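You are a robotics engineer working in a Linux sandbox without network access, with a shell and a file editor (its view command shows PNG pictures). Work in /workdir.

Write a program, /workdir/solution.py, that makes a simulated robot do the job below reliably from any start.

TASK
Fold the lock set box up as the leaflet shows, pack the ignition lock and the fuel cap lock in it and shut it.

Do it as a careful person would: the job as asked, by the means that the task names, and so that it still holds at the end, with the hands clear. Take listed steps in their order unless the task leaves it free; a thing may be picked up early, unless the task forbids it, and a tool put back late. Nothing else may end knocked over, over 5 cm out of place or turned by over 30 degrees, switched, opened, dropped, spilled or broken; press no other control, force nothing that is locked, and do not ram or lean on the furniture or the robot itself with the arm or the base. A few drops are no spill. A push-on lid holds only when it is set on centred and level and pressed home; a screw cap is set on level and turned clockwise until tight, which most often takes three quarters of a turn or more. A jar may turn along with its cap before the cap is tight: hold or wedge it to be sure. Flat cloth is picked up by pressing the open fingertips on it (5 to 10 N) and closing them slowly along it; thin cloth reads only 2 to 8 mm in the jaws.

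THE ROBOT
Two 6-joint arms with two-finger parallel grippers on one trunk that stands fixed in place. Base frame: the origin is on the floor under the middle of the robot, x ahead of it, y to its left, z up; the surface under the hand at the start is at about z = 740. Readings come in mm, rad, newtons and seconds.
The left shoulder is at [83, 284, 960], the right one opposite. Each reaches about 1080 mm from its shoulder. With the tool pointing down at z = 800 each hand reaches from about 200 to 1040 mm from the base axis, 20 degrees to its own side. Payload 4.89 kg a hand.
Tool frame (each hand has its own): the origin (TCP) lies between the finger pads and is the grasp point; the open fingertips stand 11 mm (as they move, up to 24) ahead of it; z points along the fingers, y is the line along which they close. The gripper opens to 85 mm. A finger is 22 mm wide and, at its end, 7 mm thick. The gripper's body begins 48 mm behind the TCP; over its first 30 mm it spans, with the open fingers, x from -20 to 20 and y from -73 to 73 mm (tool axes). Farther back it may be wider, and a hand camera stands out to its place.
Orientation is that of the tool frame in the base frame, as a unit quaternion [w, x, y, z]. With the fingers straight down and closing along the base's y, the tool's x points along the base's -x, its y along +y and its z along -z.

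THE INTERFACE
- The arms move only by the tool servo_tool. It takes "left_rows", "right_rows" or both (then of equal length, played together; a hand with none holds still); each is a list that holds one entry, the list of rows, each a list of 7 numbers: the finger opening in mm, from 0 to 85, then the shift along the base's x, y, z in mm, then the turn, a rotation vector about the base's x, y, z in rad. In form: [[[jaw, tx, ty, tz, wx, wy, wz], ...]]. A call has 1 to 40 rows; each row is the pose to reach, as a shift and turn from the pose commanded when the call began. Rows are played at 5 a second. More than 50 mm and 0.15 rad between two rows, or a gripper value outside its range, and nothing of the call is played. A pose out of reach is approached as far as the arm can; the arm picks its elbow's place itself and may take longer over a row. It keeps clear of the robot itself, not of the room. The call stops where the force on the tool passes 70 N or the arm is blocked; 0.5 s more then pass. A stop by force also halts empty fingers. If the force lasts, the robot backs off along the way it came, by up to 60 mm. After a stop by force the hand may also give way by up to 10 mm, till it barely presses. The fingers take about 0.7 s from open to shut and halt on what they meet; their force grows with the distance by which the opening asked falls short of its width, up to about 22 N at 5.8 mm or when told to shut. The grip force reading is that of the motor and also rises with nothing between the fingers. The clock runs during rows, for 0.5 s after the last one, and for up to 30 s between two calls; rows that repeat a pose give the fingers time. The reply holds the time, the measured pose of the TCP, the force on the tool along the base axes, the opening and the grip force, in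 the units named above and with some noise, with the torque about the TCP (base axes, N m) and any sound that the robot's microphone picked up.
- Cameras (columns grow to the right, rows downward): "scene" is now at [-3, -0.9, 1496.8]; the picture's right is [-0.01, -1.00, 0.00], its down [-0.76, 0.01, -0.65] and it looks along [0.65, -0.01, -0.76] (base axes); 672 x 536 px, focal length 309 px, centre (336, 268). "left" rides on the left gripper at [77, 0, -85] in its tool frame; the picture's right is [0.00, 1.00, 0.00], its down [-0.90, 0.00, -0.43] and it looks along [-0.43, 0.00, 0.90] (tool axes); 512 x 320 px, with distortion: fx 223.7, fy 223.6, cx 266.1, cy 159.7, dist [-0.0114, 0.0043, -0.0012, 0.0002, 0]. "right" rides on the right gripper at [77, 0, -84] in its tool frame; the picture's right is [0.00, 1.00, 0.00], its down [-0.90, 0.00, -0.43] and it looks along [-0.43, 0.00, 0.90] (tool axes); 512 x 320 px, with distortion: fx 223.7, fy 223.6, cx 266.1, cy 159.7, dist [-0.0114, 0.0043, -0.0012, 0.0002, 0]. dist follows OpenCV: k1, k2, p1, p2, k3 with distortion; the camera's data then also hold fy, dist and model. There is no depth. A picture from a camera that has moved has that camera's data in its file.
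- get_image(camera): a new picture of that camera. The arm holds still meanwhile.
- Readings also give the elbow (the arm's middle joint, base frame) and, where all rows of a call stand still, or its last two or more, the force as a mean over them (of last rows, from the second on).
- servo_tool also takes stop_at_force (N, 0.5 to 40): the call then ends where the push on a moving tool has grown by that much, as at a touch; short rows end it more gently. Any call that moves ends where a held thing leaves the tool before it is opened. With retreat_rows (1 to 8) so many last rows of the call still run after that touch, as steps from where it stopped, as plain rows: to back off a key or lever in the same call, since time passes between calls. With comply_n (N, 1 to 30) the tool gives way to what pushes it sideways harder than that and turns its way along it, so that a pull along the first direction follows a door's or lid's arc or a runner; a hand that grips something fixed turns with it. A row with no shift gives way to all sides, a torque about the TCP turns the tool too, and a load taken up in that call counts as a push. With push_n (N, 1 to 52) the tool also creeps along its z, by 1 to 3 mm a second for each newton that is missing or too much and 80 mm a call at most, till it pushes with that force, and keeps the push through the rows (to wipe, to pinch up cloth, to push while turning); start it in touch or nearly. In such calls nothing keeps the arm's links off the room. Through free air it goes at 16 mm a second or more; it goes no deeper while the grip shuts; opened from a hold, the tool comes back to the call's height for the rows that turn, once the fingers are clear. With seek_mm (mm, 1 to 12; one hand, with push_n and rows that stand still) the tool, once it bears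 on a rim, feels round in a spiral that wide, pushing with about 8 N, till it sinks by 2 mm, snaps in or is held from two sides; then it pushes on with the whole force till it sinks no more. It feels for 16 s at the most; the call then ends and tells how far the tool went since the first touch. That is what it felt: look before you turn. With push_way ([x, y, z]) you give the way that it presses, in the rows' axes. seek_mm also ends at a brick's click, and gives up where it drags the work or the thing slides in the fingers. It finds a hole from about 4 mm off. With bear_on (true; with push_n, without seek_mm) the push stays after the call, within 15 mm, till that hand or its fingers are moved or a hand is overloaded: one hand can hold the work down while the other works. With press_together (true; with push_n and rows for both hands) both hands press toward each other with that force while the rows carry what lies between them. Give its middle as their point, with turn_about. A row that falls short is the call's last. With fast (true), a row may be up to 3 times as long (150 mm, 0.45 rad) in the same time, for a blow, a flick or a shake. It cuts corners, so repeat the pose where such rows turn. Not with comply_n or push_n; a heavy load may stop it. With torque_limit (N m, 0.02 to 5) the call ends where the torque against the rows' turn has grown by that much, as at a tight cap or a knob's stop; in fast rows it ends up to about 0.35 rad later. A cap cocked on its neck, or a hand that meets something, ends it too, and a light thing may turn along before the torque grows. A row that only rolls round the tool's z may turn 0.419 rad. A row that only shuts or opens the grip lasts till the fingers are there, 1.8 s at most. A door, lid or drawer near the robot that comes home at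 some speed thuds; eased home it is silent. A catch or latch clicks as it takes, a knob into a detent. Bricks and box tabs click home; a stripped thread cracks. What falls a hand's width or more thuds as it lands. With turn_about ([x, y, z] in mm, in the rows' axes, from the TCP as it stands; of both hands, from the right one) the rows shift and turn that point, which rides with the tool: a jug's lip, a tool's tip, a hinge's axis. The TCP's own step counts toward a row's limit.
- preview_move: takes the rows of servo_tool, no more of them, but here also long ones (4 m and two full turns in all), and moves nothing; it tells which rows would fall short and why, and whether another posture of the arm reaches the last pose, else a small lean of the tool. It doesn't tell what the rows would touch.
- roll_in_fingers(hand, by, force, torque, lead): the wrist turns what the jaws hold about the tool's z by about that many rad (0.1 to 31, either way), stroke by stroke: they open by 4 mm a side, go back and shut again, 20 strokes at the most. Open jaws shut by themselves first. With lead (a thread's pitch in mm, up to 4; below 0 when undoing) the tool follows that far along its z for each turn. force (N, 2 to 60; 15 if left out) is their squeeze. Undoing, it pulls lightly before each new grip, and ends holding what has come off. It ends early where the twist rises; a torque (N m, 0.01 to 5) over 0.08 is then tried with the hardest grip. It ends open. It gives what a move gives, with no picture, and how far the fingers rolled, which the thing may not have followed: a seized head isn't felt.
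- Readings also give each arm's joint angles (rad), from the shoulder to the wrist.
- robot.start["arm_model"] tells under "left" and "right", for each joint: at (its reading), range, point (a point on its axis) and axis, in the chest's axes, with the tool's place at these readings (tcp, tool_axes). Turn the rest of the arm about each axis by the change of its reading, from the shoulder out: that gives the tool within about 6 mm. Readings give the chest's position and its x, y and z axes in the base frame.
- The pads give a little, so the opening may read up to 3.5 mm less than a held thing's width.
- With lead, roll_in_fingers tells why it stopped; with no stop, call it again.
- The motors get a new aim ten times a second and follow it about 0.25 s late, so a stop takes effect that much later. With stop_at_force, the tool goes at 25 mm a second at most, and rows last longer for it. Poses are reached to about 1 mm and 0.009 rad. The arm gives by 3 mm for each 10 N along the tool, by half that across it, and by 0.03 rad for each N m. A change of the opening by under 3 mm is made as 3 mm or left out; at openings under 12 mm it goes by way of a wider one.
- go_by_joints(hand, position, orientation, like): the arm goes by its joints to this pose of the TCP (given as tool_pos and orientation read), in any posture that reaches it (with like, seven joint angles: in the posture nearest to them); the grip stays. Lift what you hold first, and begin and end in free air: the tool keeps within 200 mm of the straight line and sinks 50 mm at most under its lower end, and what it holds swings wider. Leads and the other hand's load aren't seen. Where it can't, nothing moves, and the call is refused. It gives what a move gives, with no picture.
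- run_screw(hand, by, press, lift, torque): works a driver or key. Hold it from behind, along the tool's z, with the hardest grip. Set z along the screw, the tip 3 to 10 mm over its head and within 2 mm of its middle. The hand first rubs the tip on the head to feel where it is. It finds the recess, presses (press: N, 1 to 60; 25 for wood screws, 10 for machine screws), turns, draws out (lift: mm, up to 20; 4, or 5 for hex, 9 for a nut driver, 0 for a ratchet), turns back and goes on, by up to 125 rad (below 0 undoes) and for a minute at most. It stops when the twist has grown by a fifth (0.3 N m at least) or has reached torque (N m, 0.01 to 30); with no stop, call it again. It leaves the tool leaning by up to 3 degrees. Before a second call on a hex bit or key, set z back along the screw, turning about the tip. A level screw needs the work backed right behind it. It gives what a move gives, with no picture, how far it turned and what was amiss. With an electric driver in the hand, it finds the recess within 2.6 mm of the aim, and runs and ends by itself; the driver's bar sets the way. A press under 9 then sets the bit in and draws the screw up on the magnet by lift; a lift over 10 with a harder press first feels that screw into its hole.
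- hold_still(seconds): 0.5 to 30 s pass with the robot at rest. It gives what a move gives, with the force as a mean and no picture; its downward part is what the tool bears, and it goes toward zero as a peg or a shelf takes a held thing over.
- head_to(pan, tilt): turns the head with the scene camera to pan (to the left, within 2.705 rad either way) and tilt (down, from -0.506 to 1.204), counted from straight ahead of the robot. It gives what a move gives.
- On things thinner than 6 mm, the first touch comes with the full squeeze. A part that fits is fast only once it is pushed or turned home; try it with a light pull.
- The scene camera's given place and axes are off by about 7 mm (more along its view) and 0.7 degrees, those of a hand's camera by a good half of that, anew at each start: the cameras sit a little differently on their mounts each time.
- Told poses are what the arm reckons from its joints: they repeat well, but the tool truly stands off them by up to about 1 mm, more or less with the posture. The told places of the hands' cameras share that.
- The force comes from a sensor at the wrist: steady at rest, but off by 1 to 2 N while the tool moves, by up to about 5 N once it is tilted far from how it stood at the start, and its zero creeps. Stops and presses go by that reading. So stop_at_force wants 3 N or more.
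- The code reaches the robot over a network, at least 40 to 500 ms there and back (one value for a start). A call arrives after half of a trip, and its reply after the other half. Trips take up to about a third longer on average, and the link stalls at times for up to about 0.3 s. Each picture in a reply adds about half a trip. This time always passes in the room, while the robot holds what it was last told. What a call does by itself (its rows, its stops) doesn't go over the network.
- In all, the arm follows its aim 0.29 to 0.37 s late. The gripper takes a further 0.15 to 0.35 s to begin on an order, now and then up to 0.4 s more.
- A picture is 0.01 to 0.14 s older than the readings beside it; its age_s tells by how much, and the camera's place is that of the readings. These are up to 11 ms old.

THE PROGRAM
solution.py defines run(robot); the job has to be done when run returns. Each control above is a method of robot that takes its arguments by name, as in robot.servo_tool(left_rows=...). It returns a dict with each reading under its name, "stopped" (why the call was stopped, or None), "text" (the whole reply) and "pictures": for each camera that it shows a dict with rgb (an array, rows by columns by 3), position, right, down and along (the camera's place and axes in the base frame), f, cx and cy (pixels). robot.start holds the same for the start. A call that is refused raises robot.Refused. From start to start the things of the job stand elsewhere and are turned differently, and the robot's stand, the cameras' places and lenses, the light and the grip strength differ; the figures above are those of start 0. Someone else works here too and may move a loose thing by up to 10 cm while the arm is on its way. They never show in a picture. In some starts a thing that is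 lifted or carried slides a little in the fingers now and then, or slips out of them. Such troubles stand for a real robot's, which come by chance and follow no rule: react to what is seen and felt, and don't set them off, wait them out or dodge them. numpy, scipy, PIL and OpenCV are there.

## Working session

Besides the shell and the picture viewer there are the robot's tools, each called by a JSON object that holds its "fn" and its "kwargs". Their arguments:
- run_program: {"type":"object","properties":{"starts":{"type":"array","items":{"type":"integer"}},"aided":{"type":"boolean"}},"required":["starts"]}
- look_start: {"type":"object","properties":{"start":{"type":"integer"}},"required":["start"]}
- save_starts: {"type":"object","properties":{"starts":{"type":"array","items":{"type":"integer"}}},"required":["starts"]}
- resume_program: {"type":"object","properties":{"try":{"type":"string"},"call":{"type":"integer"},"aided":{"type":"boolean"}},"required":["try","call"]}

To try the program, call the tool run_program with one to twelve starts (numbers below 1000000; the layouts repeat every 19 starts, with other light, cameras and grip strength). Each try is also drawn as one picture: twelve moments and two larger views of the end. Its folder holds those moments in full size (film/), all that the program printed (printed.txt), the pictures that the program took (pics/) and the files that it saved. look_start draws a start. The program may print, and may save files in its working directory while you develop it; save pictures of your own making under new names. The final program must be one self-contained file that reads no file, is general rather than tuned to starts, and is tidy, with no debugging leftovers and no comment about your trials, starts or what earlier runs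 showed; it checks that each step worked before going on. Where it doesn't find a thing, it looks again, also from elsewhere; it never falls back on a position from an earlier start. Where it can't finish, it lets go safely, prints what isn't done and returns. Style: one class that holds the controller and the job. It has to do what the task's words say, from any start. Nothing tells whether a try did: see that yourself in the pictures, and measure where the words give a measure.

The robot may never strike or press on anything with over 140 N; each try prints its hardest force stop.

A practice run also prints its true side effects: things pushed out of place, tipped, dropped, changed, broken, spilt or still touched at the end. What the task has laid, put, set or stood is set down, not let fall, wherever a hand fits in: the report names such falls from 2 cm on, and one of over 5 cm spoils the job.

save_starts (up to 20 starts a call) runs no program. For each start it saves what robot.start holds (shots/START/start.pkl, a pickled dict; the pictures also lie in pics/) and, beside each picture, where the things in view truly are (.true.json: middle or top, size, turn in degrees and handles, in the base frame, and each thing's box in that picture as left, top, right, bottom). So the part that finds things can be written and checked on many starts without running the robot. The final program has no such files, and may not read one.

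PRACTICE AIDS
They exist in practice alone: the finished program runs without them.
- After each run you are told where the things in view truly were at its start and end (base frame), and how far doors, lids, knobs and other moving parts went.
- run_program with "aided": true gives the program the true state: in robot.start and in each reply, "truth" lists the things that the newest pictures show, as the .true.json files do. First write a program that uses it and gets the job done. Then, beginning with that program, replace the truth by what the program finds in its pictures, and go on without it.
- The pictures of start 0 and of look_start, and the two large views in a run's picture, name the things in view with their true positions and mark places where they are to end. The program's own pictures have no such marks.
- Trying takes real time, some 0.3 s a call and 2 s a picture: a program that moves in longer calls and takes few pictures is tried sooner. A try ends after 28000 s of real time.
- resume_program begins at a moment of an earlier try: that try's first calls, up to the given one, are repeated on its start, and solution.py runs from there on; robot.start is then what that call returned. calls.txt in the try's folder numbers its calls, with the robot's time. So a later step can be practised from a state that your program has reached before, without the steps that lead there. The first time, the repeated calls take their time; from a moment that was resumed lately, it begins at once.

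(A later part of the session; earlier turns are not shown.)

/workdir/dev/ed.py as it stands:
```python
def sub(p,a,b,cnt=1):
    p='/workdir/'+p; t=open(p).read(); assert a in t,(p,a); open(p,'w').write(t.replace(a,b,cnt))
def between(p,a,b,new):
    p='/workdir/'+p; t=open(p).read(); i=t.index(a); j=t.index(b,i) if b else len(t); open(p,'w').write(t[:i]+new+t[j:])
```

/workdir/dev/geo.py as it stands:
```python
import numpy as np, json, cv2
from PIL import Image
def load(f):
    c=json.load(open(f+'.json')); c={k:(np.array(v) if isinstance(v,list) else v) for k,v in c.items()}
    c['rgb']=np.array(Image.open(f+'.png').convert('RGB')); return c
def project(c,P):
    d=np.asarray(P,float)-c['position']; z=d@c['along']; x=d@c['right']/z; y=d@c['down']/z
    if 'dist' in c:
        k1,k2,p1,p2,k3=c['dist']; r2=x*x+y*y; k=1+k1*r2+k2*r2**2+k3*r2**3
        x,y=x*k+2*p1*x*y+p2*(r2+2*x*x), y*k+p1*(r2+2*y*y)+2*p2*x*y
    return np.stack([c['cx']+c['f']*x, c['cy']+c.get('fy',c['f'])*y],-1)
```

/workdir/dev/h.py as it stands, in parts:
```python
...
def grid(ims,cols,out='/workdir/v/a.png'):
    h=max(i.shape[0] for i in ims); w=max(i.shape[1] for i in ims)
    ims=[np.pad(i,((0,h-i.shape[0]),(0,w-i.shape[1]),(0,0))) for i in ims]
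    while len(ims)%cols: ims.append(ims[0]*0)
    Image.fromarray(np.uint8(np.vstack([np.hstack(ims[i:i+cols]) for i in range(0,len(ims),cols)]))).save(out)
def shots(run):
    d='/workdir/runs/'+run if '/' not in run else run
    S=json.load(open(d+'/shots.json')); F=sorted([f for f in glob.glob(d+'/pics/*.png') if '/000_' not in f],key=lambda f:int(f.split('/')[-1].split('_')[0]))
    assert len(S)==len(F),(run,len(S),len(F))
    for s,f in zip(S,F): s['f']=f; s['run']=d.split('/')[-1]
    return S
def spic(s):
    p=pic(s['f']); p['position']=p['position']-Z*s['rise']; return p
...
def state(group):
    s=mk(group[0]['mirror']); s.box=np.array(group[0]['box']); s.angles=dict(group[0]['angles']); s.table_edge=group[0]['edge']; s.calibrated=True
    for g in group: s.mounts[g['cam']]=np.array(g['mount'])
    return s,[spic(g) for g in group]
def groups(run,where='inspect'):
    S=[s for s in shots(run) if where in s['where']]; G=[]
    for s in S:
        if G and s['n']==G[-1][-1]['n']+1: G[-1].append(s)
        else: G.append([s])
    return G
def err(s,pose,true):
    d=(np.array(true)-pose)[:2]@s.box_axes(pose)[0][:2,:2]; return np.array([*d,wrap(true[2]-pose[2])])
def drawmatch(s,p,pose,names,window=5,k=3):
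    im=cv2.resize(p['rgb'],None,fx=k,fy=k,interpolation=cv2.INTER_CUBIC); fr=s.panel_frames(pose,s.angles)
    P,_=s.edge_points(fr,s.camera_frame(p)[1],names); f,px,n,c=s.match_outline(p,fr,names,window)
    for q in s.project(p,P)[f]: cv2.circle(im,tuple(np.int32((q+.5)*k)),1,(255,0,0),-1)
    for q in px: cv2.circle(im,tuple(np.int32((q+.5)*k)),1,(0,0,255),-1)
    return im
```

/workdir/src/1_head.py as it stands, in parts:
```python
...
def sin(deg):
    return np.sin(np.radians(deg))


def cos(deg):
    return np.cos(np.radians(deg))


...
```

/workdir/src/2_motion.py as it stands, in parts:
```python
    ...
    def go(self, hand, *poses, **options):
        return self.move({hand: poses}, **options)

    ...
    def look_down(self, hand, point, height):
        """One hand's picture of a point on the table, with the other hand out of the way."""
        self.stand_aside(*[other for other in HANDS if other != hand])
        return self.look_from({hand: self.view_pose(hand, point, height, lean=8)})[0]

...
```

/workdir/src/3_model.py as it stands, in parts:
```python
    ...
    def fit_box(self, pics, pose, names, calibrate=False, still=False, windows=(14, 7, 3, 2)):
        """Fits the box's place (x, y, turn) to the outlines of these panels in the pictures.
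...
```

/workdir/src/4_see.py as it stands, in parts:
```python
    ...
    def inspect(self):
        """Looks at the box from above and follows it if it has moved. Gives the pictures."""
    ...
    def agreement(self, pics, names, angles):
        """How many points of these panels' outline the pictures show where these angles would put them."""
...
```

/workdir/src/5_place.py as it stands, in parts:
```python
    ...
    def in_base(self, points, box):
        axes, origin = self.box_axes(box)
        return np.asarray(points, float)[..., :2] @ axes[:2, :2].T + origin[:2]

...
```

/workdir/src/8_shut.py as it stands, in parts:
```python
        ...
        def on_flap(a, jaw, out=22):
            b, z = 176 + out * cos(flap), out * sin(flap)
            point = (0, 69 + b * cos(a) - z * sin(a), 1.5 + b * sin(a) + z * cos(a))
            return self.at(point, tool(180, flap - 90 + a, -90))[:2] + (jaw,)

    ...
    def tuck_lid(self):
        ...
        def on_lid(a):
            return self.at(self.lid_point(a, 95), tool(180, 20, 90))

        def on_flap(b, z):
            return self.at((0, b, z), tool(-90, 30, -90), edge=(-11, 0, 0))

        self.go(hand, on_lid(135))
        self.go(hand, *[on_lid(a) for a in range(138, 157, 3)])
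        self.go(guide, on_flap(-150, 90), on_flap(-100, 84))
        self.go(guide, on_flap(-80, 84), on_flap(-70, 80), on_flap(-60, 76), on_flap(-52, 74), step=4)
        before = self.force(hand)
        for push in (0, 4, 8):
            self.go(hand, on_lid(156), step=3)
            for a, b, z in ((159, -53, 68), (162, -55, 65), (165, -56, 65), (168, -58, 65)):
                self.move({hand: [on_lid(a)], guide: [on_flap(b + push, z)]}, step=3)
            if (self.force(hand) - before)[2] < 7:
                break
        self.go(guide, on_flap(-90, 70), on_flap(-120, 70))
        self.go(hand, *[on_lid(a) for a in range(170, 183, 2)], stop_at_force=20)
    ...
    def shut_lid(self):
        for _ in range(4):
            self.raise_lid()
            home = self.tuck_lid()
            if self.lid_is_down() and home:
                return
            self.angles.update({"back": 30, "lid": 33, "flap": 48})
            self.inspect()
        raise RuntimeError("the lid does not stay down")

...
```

```bash
cd /workdir && ./lg "Lf|Rf|Lb|Rb|Ls|Rs|F|T|I" | sed -E 's/<shut_lid//' | tail -n +16 | cut -c1-170
```

```text
15 raise_lid:1175 F[-29.9 -260.3 90.4]f[0 0 2]w0 box(-1.6,-2.5,0.1) B=90 Fl=49 Lid=43 Lw=96 Rw=96
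16 tuck_lid:1195<tuck2 L[0.3 3.2 117.6]f[0 1 0]w0 F[-30. -260.2 90.5]f[0 0 1]w0 box(-1.6,-2.5,0.1) B=90 Fl=49 Lid=44 Lw=96 Rw=96
17 tuck_lid:1196<tuck2 L[0.1 -17. 89.3]f[0 0 1]w0 F[-30. -260.2 90.5]f[0 0 1]w0 box(-1.6,-2.5,0.1) B=90 Fl=49 Lid=65 Lw=96 Rw=96
18 tuck_lid:1197<tuck2 L[0.1 -16.8 89.1]f[0 1 0]w0 F[-0.1 -150.6 88.7]f[0 -1 0]w0 box(-1.6,-2.5,0.1) B=90 Fl=49 Lid=65 Lw=96 Rw=96
19 tuck_lid:1198<tuck2 L[0.1 -16.8 89.1]f[0 1 0]w0 F[0.3 -102.7 79. ]f[0 0 1]w0 box(-1.6,-2.5,0.1) B=90 Fl=49 Lid=65 Lw=96 Rw=96
20 tuck_lid:1201<tuck2 L[0.1 -16.9 89.1]f[0 1 0]w0 F[0.3 -102.8 79.1]f[0 0 1]w0 box(-1.6,-2.5,0.1) B=90 Fl=49 Lid=65 Lw=96 Rw=96
21 tuck_lid:1203<tuck2 L[-0.1 -18.6 84.5]f[-1 1 0]w0 F[0.1 -103.8 72.7]f[0 -1 1]w0 box(-1.6,-2.5,0.1) B=90 Fl=49 Lid=68 Lw=96 Rw=96
22 tuck_lid:1203<tuck2 L[-0. -20.9 79.9]f[0 1 0]w0 F[0.3 -106.1 70.8]f[0 0 1]w0 box(-1.6,-2.5,0.1) B=90 Fl=49 Lid=71 Lw=96 Rw=96
23 tuck_lid:1203<tuck2 L[-0.1 -22.1 75.2]f[0 0 1]w0 F[-0. -106.7 69.7]f[0 0 1]w0 box(-1.6,-2.5,0.1) B=90 Fl=49 Lid=74 Lw=96 Rw=96
24 tuck_lid:1203<tuck2 L[-0. -23.5 70.4]f[0 2 1]w0 F[0.1 -108.9 69.9]f[0 0 0]w0 box(-1.6,-2.5,0.1) B=90 Fl=49 Lid=77 Lw=96 Rw=96
25 tuck_lid:1206<tuck2 L[-0. -23.6 70.4]f[0 2 1]w0 F[0.1 -170.6 74.9]f[-1 -1 0]w0 box(-1.6,-2.5,0.1) B=90 Fl=49 Lid=78 Lw=96 Rw=96
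26 tuck_lid:1207<tuck2 L[0. -25.7 54.2]f[-4 2 14]w0 F[-0.3 -170.4 75.4]f[-1 -1 1]w0 box(-1.6,-2.5,0.1) B=90 Fl=8 Lid=88 Lw=96 Rw=96
27 tuck_lid:1208<tuck2 L[0.3 -25.9 54.1]f[-4 2 14]w0 F[-0.3 -170.4 75.3]f[-1 -1 1]w0 box(-1.6,-2.7,0.1) B=90 Fl=8 Lid=88 Lw=96 Rw=96
28 tuck_lid:1210<tuck2 L[-0.3 -25.7 67.2]f[0 1 -1]w0 F[0. -170.5 75. ]f[-1 -1 1]w0 box(-1.6,-2.7,0.1) B=90 Fl=24 Lid=80 Lw=96 Rw=96
29 tuck_lid:1211<tuck2 F[0. -170.4 75. ]f[-1 -1 0]w0 box(-1.6,-2.7,0.1) B=76 Fl=26 Lid=58 Lw=96 Rw=96
home True
30 stand_aside:258<lid_is_down F[0.1 -170.4 75. ]f[0 0 1]w0 box(-1.6,-2.8,0.0) Fl=27 Lid=52 Lw=96 Rw=96
31 look_from:271<lid_is_down box(-1.6,-2.6,0.1) B=50 Fl=27 Lid=50 Lw=96 Rw=96
32 look_from:272<lid_is_down PIC right box(-1.6,-2.6,0.1) B=50 Fl=27 Lid=50 Lw=96 Rw=96 ign[681 -68 760] fue[755 -65 759]
   # lid_is_down False 10740 
33 look_from:271<look_at_box box(-1.6,-2.7,0.1) B=50 Fl=27 Lid=50 Lw=96 Rw=96
34 look_from:272<look_at_box PIC left box(-1.6,-2.7,0.1) B=50 Fl=27 Lid=50 Lw=96 Rw=96 ign[681 -68 760] fue[755 -65 759]
35 look_from:272<look_at_box PIC right box(-1.6,-2.7,0.1) B=50 Fl=27 Lid=50 Lw=96 Rw=96 ign[681 -68 760] fue[755 -65 759]
   # fit_box [[712.7, -67.9, 0.6], 0.49]  
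36 stand_aside:258<look_round box(-1.2,-2.3,-0.3) 
37 look_round:539<locate_box box(-1.2,-2.3,-0.3) 
38 look_round:540<locate_box PIC scene box(-1.2,-2.3,-0.3) ign[681 -68 760] fue[755 -65 759]
   # fit_box [[743.0, -55.3, 89.7], 0.51]  
39 look_from:271<look_at_box box(-14.3,31.4,-89.3) B=50 Fl=27 Lid=50 Lw=96 Rw=96
40 look_from:272<look_at_box PIC left box(-14.2,31.3,-89.2) B=50 Fl=27 Lid=50 Lw=96 Rw=96 ign[681 -68 760] fue[755 -65 759]
41 look_from:272<look_at_box PIC right box(-14.2,31.3,-89.2) B=50 Fl=27 Lid=50 Lw=96 Rw=96 ign[681 -68 760] fue[755 -65 759]
   # fit_box [[733.1, -48.0, 91.2], 0.39]  
   # fit_box [[733.5, -46.8, 90.8], 0.38]  
42 stand_aside:258<look_round box(-13.8,31.0,-89.7) 
43 look_round:539<locate_box box(-13.8,31.0,-89.7) 
44 look_round:540<locate_box PIC scene box(-13.8,31.0,-89.7) ign[681 -68 760] fue[755 -65 759]
   # fit_box [[687.3, -49.0, -91.5], 0.36]  
45 stand_aside:258<look_round box(-13.8,31.0,-89.7) 
46 look_round:539<locate_box box(-13.8,31.0,-89.7) 
47 look_round:540<locate_box PIC scene box(-13.8,31.0,-89.7) ign[681 -68 760] fue[755 -65 759]
   # fit_box [[740.3, -58.0, 90.2], 0.53]  
48 look_from:271<look_at_box box(-11.3,28.7,-89.8) B=50 Fl=27 Lid=50 Lw=96 Rw=96
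49 look_from:272<look_at_box PIC left box(-11.3,28.7,-89.8) B=50 Fl=27 Lid=50 Lw=96 Rw=96 ign[681 -68 760] fue[755 -65 759]
50 look_from:272<look_at_box PIC right box(-11.3,28.7,-89.8) B=50 Fl=27 Lid=50 Lw=96 Rw=96 ign[681 -68 760] fue[755 -65 759]
   # fit_box [[732.9, -51.1, 91.6], 0.33]  
   # fit_box [[733.6, -46.8, 90.9], 0.39]  
Traceback (most recent call last):
  File "solution.py", line 1357, in run
    try: s.shut_lid()
         ~~~~~~~~~~^^
  File "solution.py", line 1232, in shut_lid
    self.inspect()
    ~~~~~~~~~~~~^^
  File "solution.py", line 591, in inspect
    return self.locate_box()
           ~~~~~~~~~~~~~~~^^
  File "solution.py", line 566, in locate_box
    raise RuntimeError("the box is nowhere to be seen")
RuntimeError: the box is nowhere to be seen

51 stand_aside:258<withdraw box(-10.9,28.3,-90.2) 
52 PIC scene box(-10.9,28.3,-90.2) ign[681 -68 760] fue[755 -65 759]
```

```bash
cd /workdir && cat dev/h.py; cat dev/t3.py
```

```text
import sys,glob,json,time,os; sys.path.insert(0,'/workdir/dev')
from geo import load
from PIL import Image
src=''.join(open(f).read() for f in sorted(glob.glob('/workdir/src/[0-9]*.py')))
exec(compile(src,'solution','exec'))
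np.set_printoptions(precision=2,suppress=True,linewidth=200)
def mk(m=1):
    s=LockSetPacker.__new__(LockSetPacker); s.build_model(); s.mirror=m; s.angles={}; s.calibrated=False; s.shoulders={'left':np.array([60,420.]),'right':np.array([60,-420.])}
    s.mounts={k:np.zeros(6) for k in('left','right','scene')}; return s
def pic(f):
    f=f[:-4] if f.endswith('.png') else f
    p=load(f); p['name']=f.split('_')[-1]; return p
def draw(s,p,pose,names=None,k=2,angles=None):
    im=cv2.resize(p['rgb'],None,fx=k,fy=k,interpolation=cv2.INTER_CUBIC); fr=s.panel_frames(pose,s.angles if angles is None else angles)
    P,_=s.edge_points(fr,s.camera_frame(p)[1],names or list(s.panels))
    for q in s.project(p,P): cv2.circle(im,tuple(np.int32((q+.5)*k-.5+.5)),1,(255,0,0),-1)
    return im
def grid(ims,cols,out='/workdir/v/a.png'):
    h=max(i.shape[0] for i in ims); w=max(i.shape[1] for i in ims)
    ims=[np.pad(i,((0,h-i.shape[0]),(0,w-i.shape[1]),(0,0))) for i in ims]
    while len(ims)%cols: ims.append(ims[0]*0)
    Image.fromarray(np.uint8(np.vstack([np.hstack(ims[i:i+cols]) for i in range(0,len(ims),cols)]))).save(out)
def shots(run):
    d='/workdir/runs/'+run if '/' not in run else run
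    S=json.load(open(d+'/shots.json')); F=sorted([f for f in glob.glob(d+'/pics/*.png') if '/000_' not in f],key=lambda f:int(f.split('/')[-1].split('_')[0]))
    assert len(S)==len(F),(run,len(S),len(F))
    for s,f in zip(S,F): s['f']=f; s['run']=d.split('/')[-1]
    return S
def spic(s):
    p=pic(s['f']); p['position']=p['position']-Z*s['rise']; return p
NAMES={'F':'front','T':'rim','I':'inner','B':'back','Lid':'lid','Fl':'flap'}
def true_angles(sh):
    m=sh['mirror']; A={}
    for k,v in sh['ang'].items():
        if k in NAMES: A[NAMES[k]]=v
        else: A[{'s':'side','f':'front ear','b':'back ear','w':'wing'}[k[1]]+('+' if (k[0]=='R')==(m>0) else '-')]=v
    return A
def state(group):
    s=mk(group[0]['mirror']); s.box=np.array(group[0]['box']); s.angles=dict(group[0]['angles']); s.table_edge=group[0]['edge']; s.calibrated=True
    for g in group: s.mounts[g['cam']]=np.array(g['mount'])
    return s,[spic(g) for g in group]
def groups(run,where='inspect'):
    S=[s for s in shots(run) if where in s['where']]; G=[]
    for s in S:
        if G and s['n']==G[-1][-1]['n']+1: G[-1].append(s)
        else: G.append([s])
    return G
def err(s,pose,true):
    d=(np.array(true)-pose)[:2]@s.box_axes(pose)[0][:2,:2]; return np.array([*d,wrap(true[2]-pose[2])])
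def drawmatch(s,p,pose,names,window=5,k=3):
    im=cv2.resize(p['rgb'],None,fx=k,fy=k,interpolation=cv2.INTER_CUBIC); fr=s.panel_frames(pose,s.angles)
    P,_=s.edge_points(fr,s.camera_frame(p)[1],names); f,px,n,c=s.match_outline(p,fr,names,window)
    for q in s.project(p,P)[f]: cv2.circle(im,tuple(np.int32((q+.5)*k)),1,(255,0,0),-1)
    for q in px: cv2.circle(im,tuple(np.int32((q+.5)*k)),1,(0,0,255),-1)
    return im
exec(open('/workdir/dev/h.py').read())
for run in sys.argv[1:]:
  G=groups(run)
  for g in G:
    if len(g)!=2 or g[0]['true'] is None: continue
    s,P=state(g); t=time.time()
    pose,ag=s.fit_box(P,s.box,s.flat_panels(),windows=(10,5,3,2))
    o=f"{run} {g[0]['n']} {g[0]['where'][-1]} {err(s,pose,g[0]['true'])} {ag:.2f}"
    if 'tray' in s.flat_panels():
        pose,ag=s.fit_box(P,s.box,['tray'],windows=(10,5,3,2)); o+=f" tray {err(s,pose,g[0]['true'])} {ag:.2f}"
    print(o)
```

```bash
cd /workdir && cat > dev/t8.py <<'E'
exec(open('/workdir/dev/h.py').read())
G=groups('041_start5')
g=G[0]; s,P=state(g); ims=[]
for B,L in((30,33),(50,50),(60,60),(40,40)):
    s.angles.update(back=B,lid=L,flap=35)
    pose,ag=s.fit_box(P,s.box,['tray'],windows=(10,5,3,2)); print(B,L,err(s,pose,g[0]['true']),ag)
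    if B==50: ims+=[drawmatch(s,p,pose,['tray'],2,2) for p in P]
print([(b,round(s.agreement(P,['lid','flap','wing+','wing-'],dict(back=b,lid=b)))) for b in range(20,90,5)])
sh=[x for x in shots('041_start5') if 'lid_is_down' in x['where']][0]
ims.append(cv2.resize(spic(sh)['rgb'],None,fx=2,fy=2))
sh=[x for x in shots('035_start5') if 'lid_is_down' in x['where']][0]
ims.append(cv2.resize(spic(sh)['rgb'],None,fx=2,fy=2))
grid([cv2.resize(i,None,fx=.7,fy=.7) for i in ims],2)
E
python3 dev/t8.py
```

```text
Traceback (most recent call last):
  File "/workdir/dev/t8.py", line 2, in <module>
    G=groups('041_start5')
  File "<string>", line 43, in groups
  File "<string>", line 26, in shots
AssertionError: ('041_start5', 12, 13)
```

View /workdir/v/a.png

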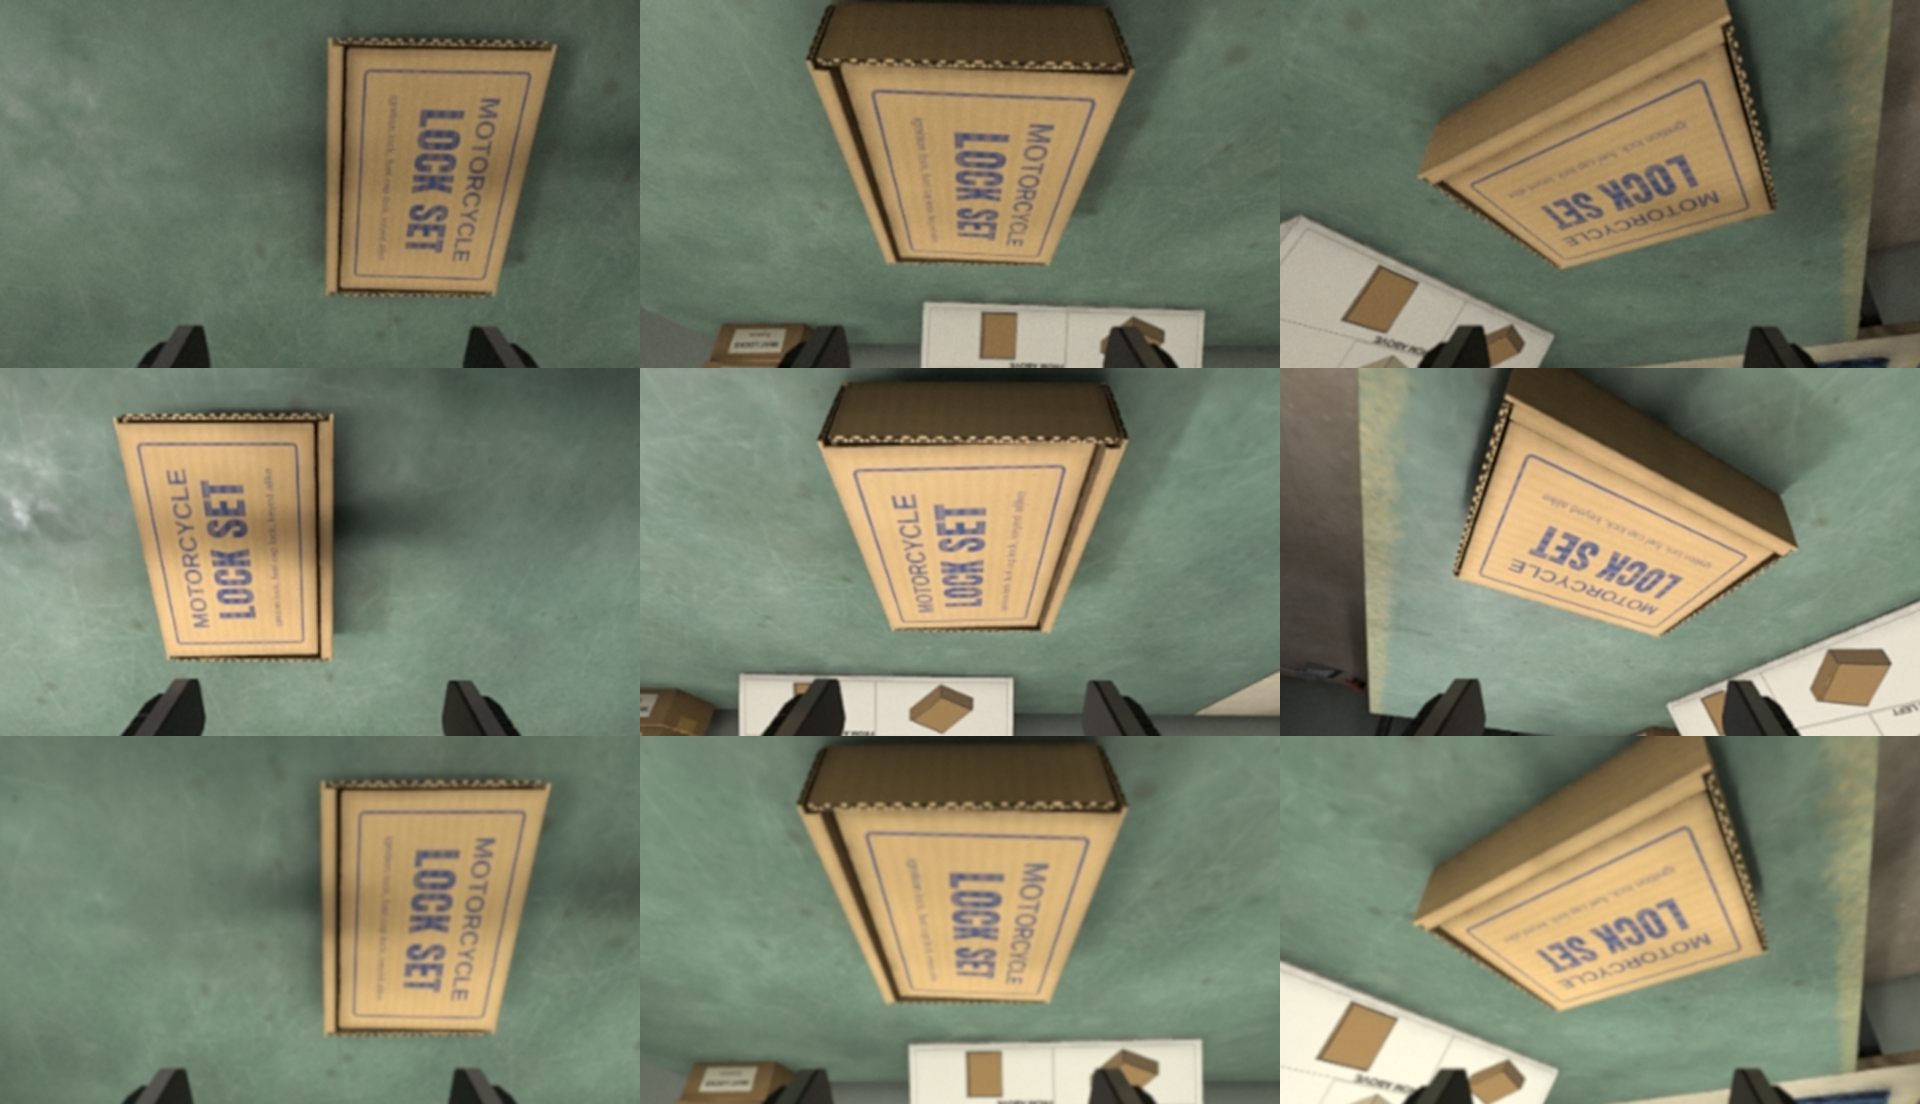

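```bash
cd /workdir && sed -i 's/    assert len(S)==len(F),(run,len(S),len(F))/    F=F[len(F)-len(S):]/' dev/h.py && python3 dev/t8.py
```

```text
30 33 [-1.14 -1.5  -0.28] 0.49222797927461137
50 50 [-1.18 -1.5  -0.28] 0.9405940594059405
60 60 [-1.26 -1.49 -0.25] 0.8571428571428571
40 40 [-1.2  -1.49 -0.25] 0.5529411764705883
[(20, 0), (25, 0), (30, 3), (35, 0), (40, 7), (45, 1), (50, 35), (55, 5), (60, 2), (65, 4), (70, 3), (75, 12), (80, 0), (85, 3)]
```

View /workdir/v/a.png

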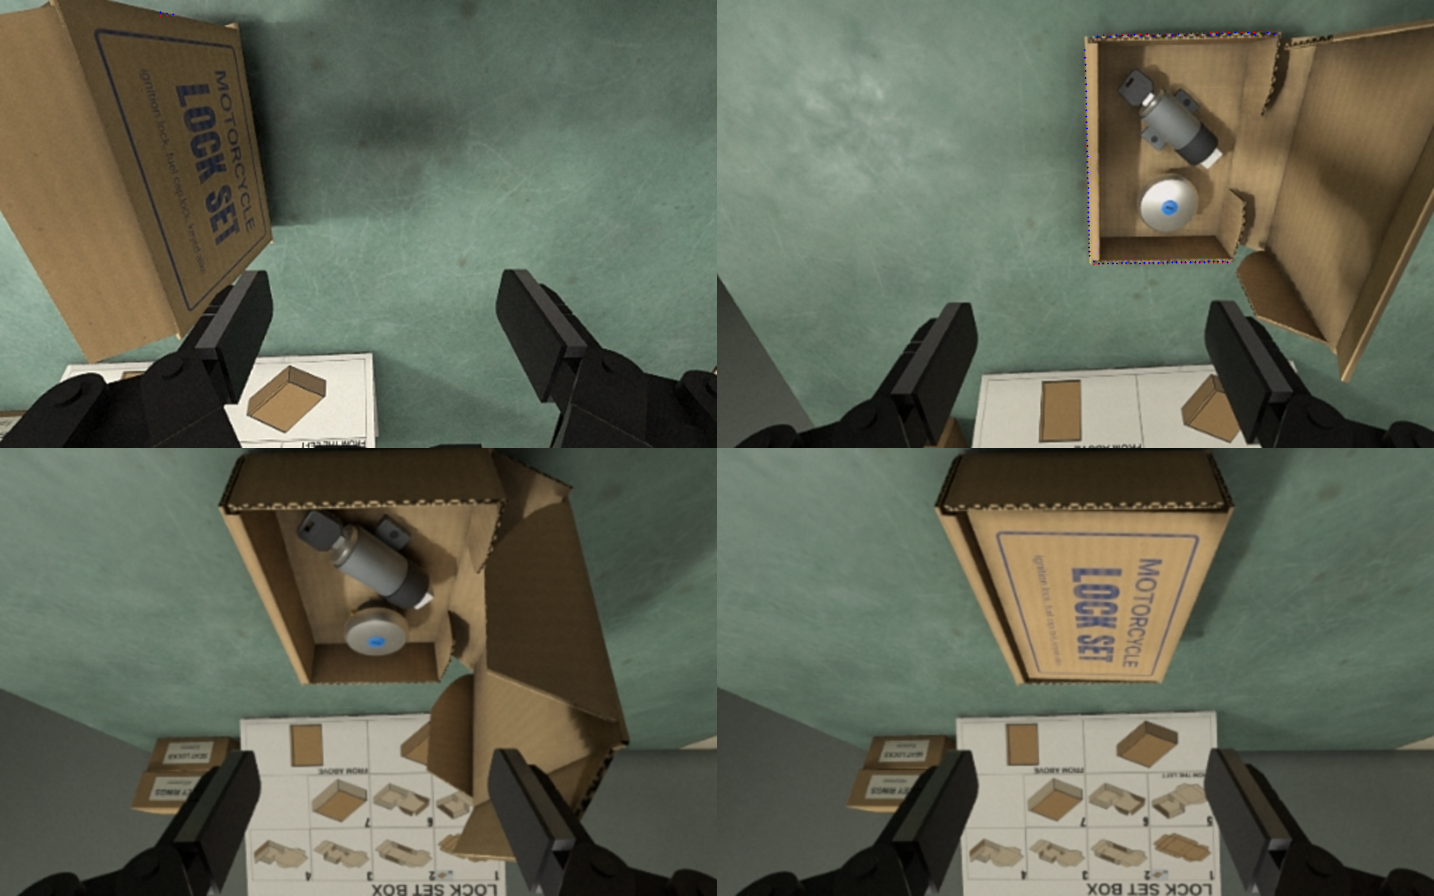

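```bash
cd /workdir && python3 - <<'E'
exec(open('/workdir/dev/ed.py').read())
sub('src/8_shut.py','''        self.go(guide, on_flap(-150, 90), on_flap(-100, 84))
        self.go(guide, on_flap(-80, 84), on_flap(-70, 80), on_flap(-60, 76), on_flap(-52, 74), step=4)
''','''        self.go(guide, on_flap(-150, 140), on_flap(-85, 135))
        self.go(guide, *[on_flap(-48 + 26 * cos(a), 101.5 + 26 * sin(a)) for a in range(150, 261, 10)], step=6)
''')
sub('src/8_shut.py','''            self.angles.update({"back": 30, "lid": 33, "flap": 48})
            self.inspect()
''','''            self.angles.update({"back": 50, "lid": 50, "flap": 35})
            pic = self.look_down(self.front_hand, self.in_base((0, -70), self.box), 310)
            pose, agreement = self.fit_box([pic], self.box, ["tray"])
            if agreement > 0.4:
                self.box = pose
''')
E
./rx 035_start5 241
```

```text
1362 solution.py
```

{"fn": "resume_program", "kwargs": {"try": "035_start5", "call": 241, "aided": true}}

```text
start 5: the program ran to its end; ended at 820 s after 133 calls; force stops 0; side effects: none; picture: runs/042_start5/film.png
truly, at the start (base frame, mm): lock set box middle [702.0, 6.0, 741.0], turned 27.0 degrees; ignition lock middle [724.0, -413.0, 757.0], turned 21.0 degrees; lock set box inside top [701.0, 8.0, 743.0], turned 27.0 degrees; fuel cap lock middle [917.0, 188.0, 756.0], turned -107.0 degrees; lock set box lid flap middle [582.0, 242.0, 741.0], turned to 0.0 degrees (shut 90.0, open 0.0); lock set box lid middle [620.0, 168.0, 741.0], turned to -0.0 degrees (shut 90.0, open 0.0); lock set box left lid wing middle [525.0, 123.0, 741.0], turned to 0.0 degrees (shut 90.0, open 0.0); lock set box right lid wing middle [712.0, 218.0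, 741.0], turned to 0.0 degrees (shut 90.0, open 0.0); lock set box back wall middle [660.0, 90.0, 741.0], turned to -0.0 degrees (shut 90.0, open 0.0); lock set box left back ear middle [557.0, 37.0, 741.0], turned to 0.0 degrees (shut 90.0, open 0.0); lock set box right back ear middle [763.0, 141.0, 741.0], turned to 0.0 degrees (shut 90.0, open 0.0); lock set box left front ear middle [642.0, -131.0, 741.0], turned to -0.0 degrees (shut 90.0, open 0.0); lock set box left side middle [599.0, -46.0, 741.0], turned to 0.0 degrees (shut 90.0, open 0.0); lock set box inner wall middle [769.0, -125.0, 741.0], turned to -0.0 degrees (shut 90.0, open 0.0); lock set box wall top middle [757.0, -101.0, 741.0], turned to -0.0 degrees (shut 90.0, open 0.0); lock set box right side middle [805.0, 59.0, 741.0], turned to 0.0 degrees (shut 90.0, open 0.0)
truly, at the end (base frame, mm): lock set box middle [734.0, -191.0, 741.0], turned 0.0 degrees; ignition lock middle [702.0, -186.0, 760.0], turned 48.0 degrees; lock set box inside top [734.0, -190.0, 743.0], turned 0.0 degrees; fuel cap lock middle [778.0, -185.0, 759.0], turned -107.0 degrees
truly, parts that move: lock set box lid flap turns from 90 (shut) to 0 (open) degrees: 0 at the start, 0 to 152.4 on the way, 80.9 at the end; lock set box lid turns from 90 (shut) to 0 (open) degrees: -0 at the start, -0.1 to 87.7 on the way, 39.1 at the end; lock set box left lid wing turns from 90 (shut) to 0 (open) degrees: 0 at the start, 0 to 96.4 on the way, 77.9 at the end; lock set box right lid wing turns from 90 (shut) to 0 (open) degrees: 0 at the start, 0 to 95.9 on the way, 90.2 at the end; lock set box back wall turns from 90 (shut) to 0 (open) degrees: -0 at the start, -0 to 90.5 on the way, 37.5 at the end; lock set box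 left back ear turns from 90 (shut) to 0 (open) degrees: 0 at the start, 0 to 98.9 on the way, 87.7 at the end; lock set box right back ear turns from 90 (shut) to 0 (open) degrees: 0 at the start, 0 to 105.9 on the way, 87.3 at the end; lock set box left front ear turns from 90 (shut) to 0 (open) degrees: -0 at the start, -0 to 89.6 on the way, 89.6 at the end
```

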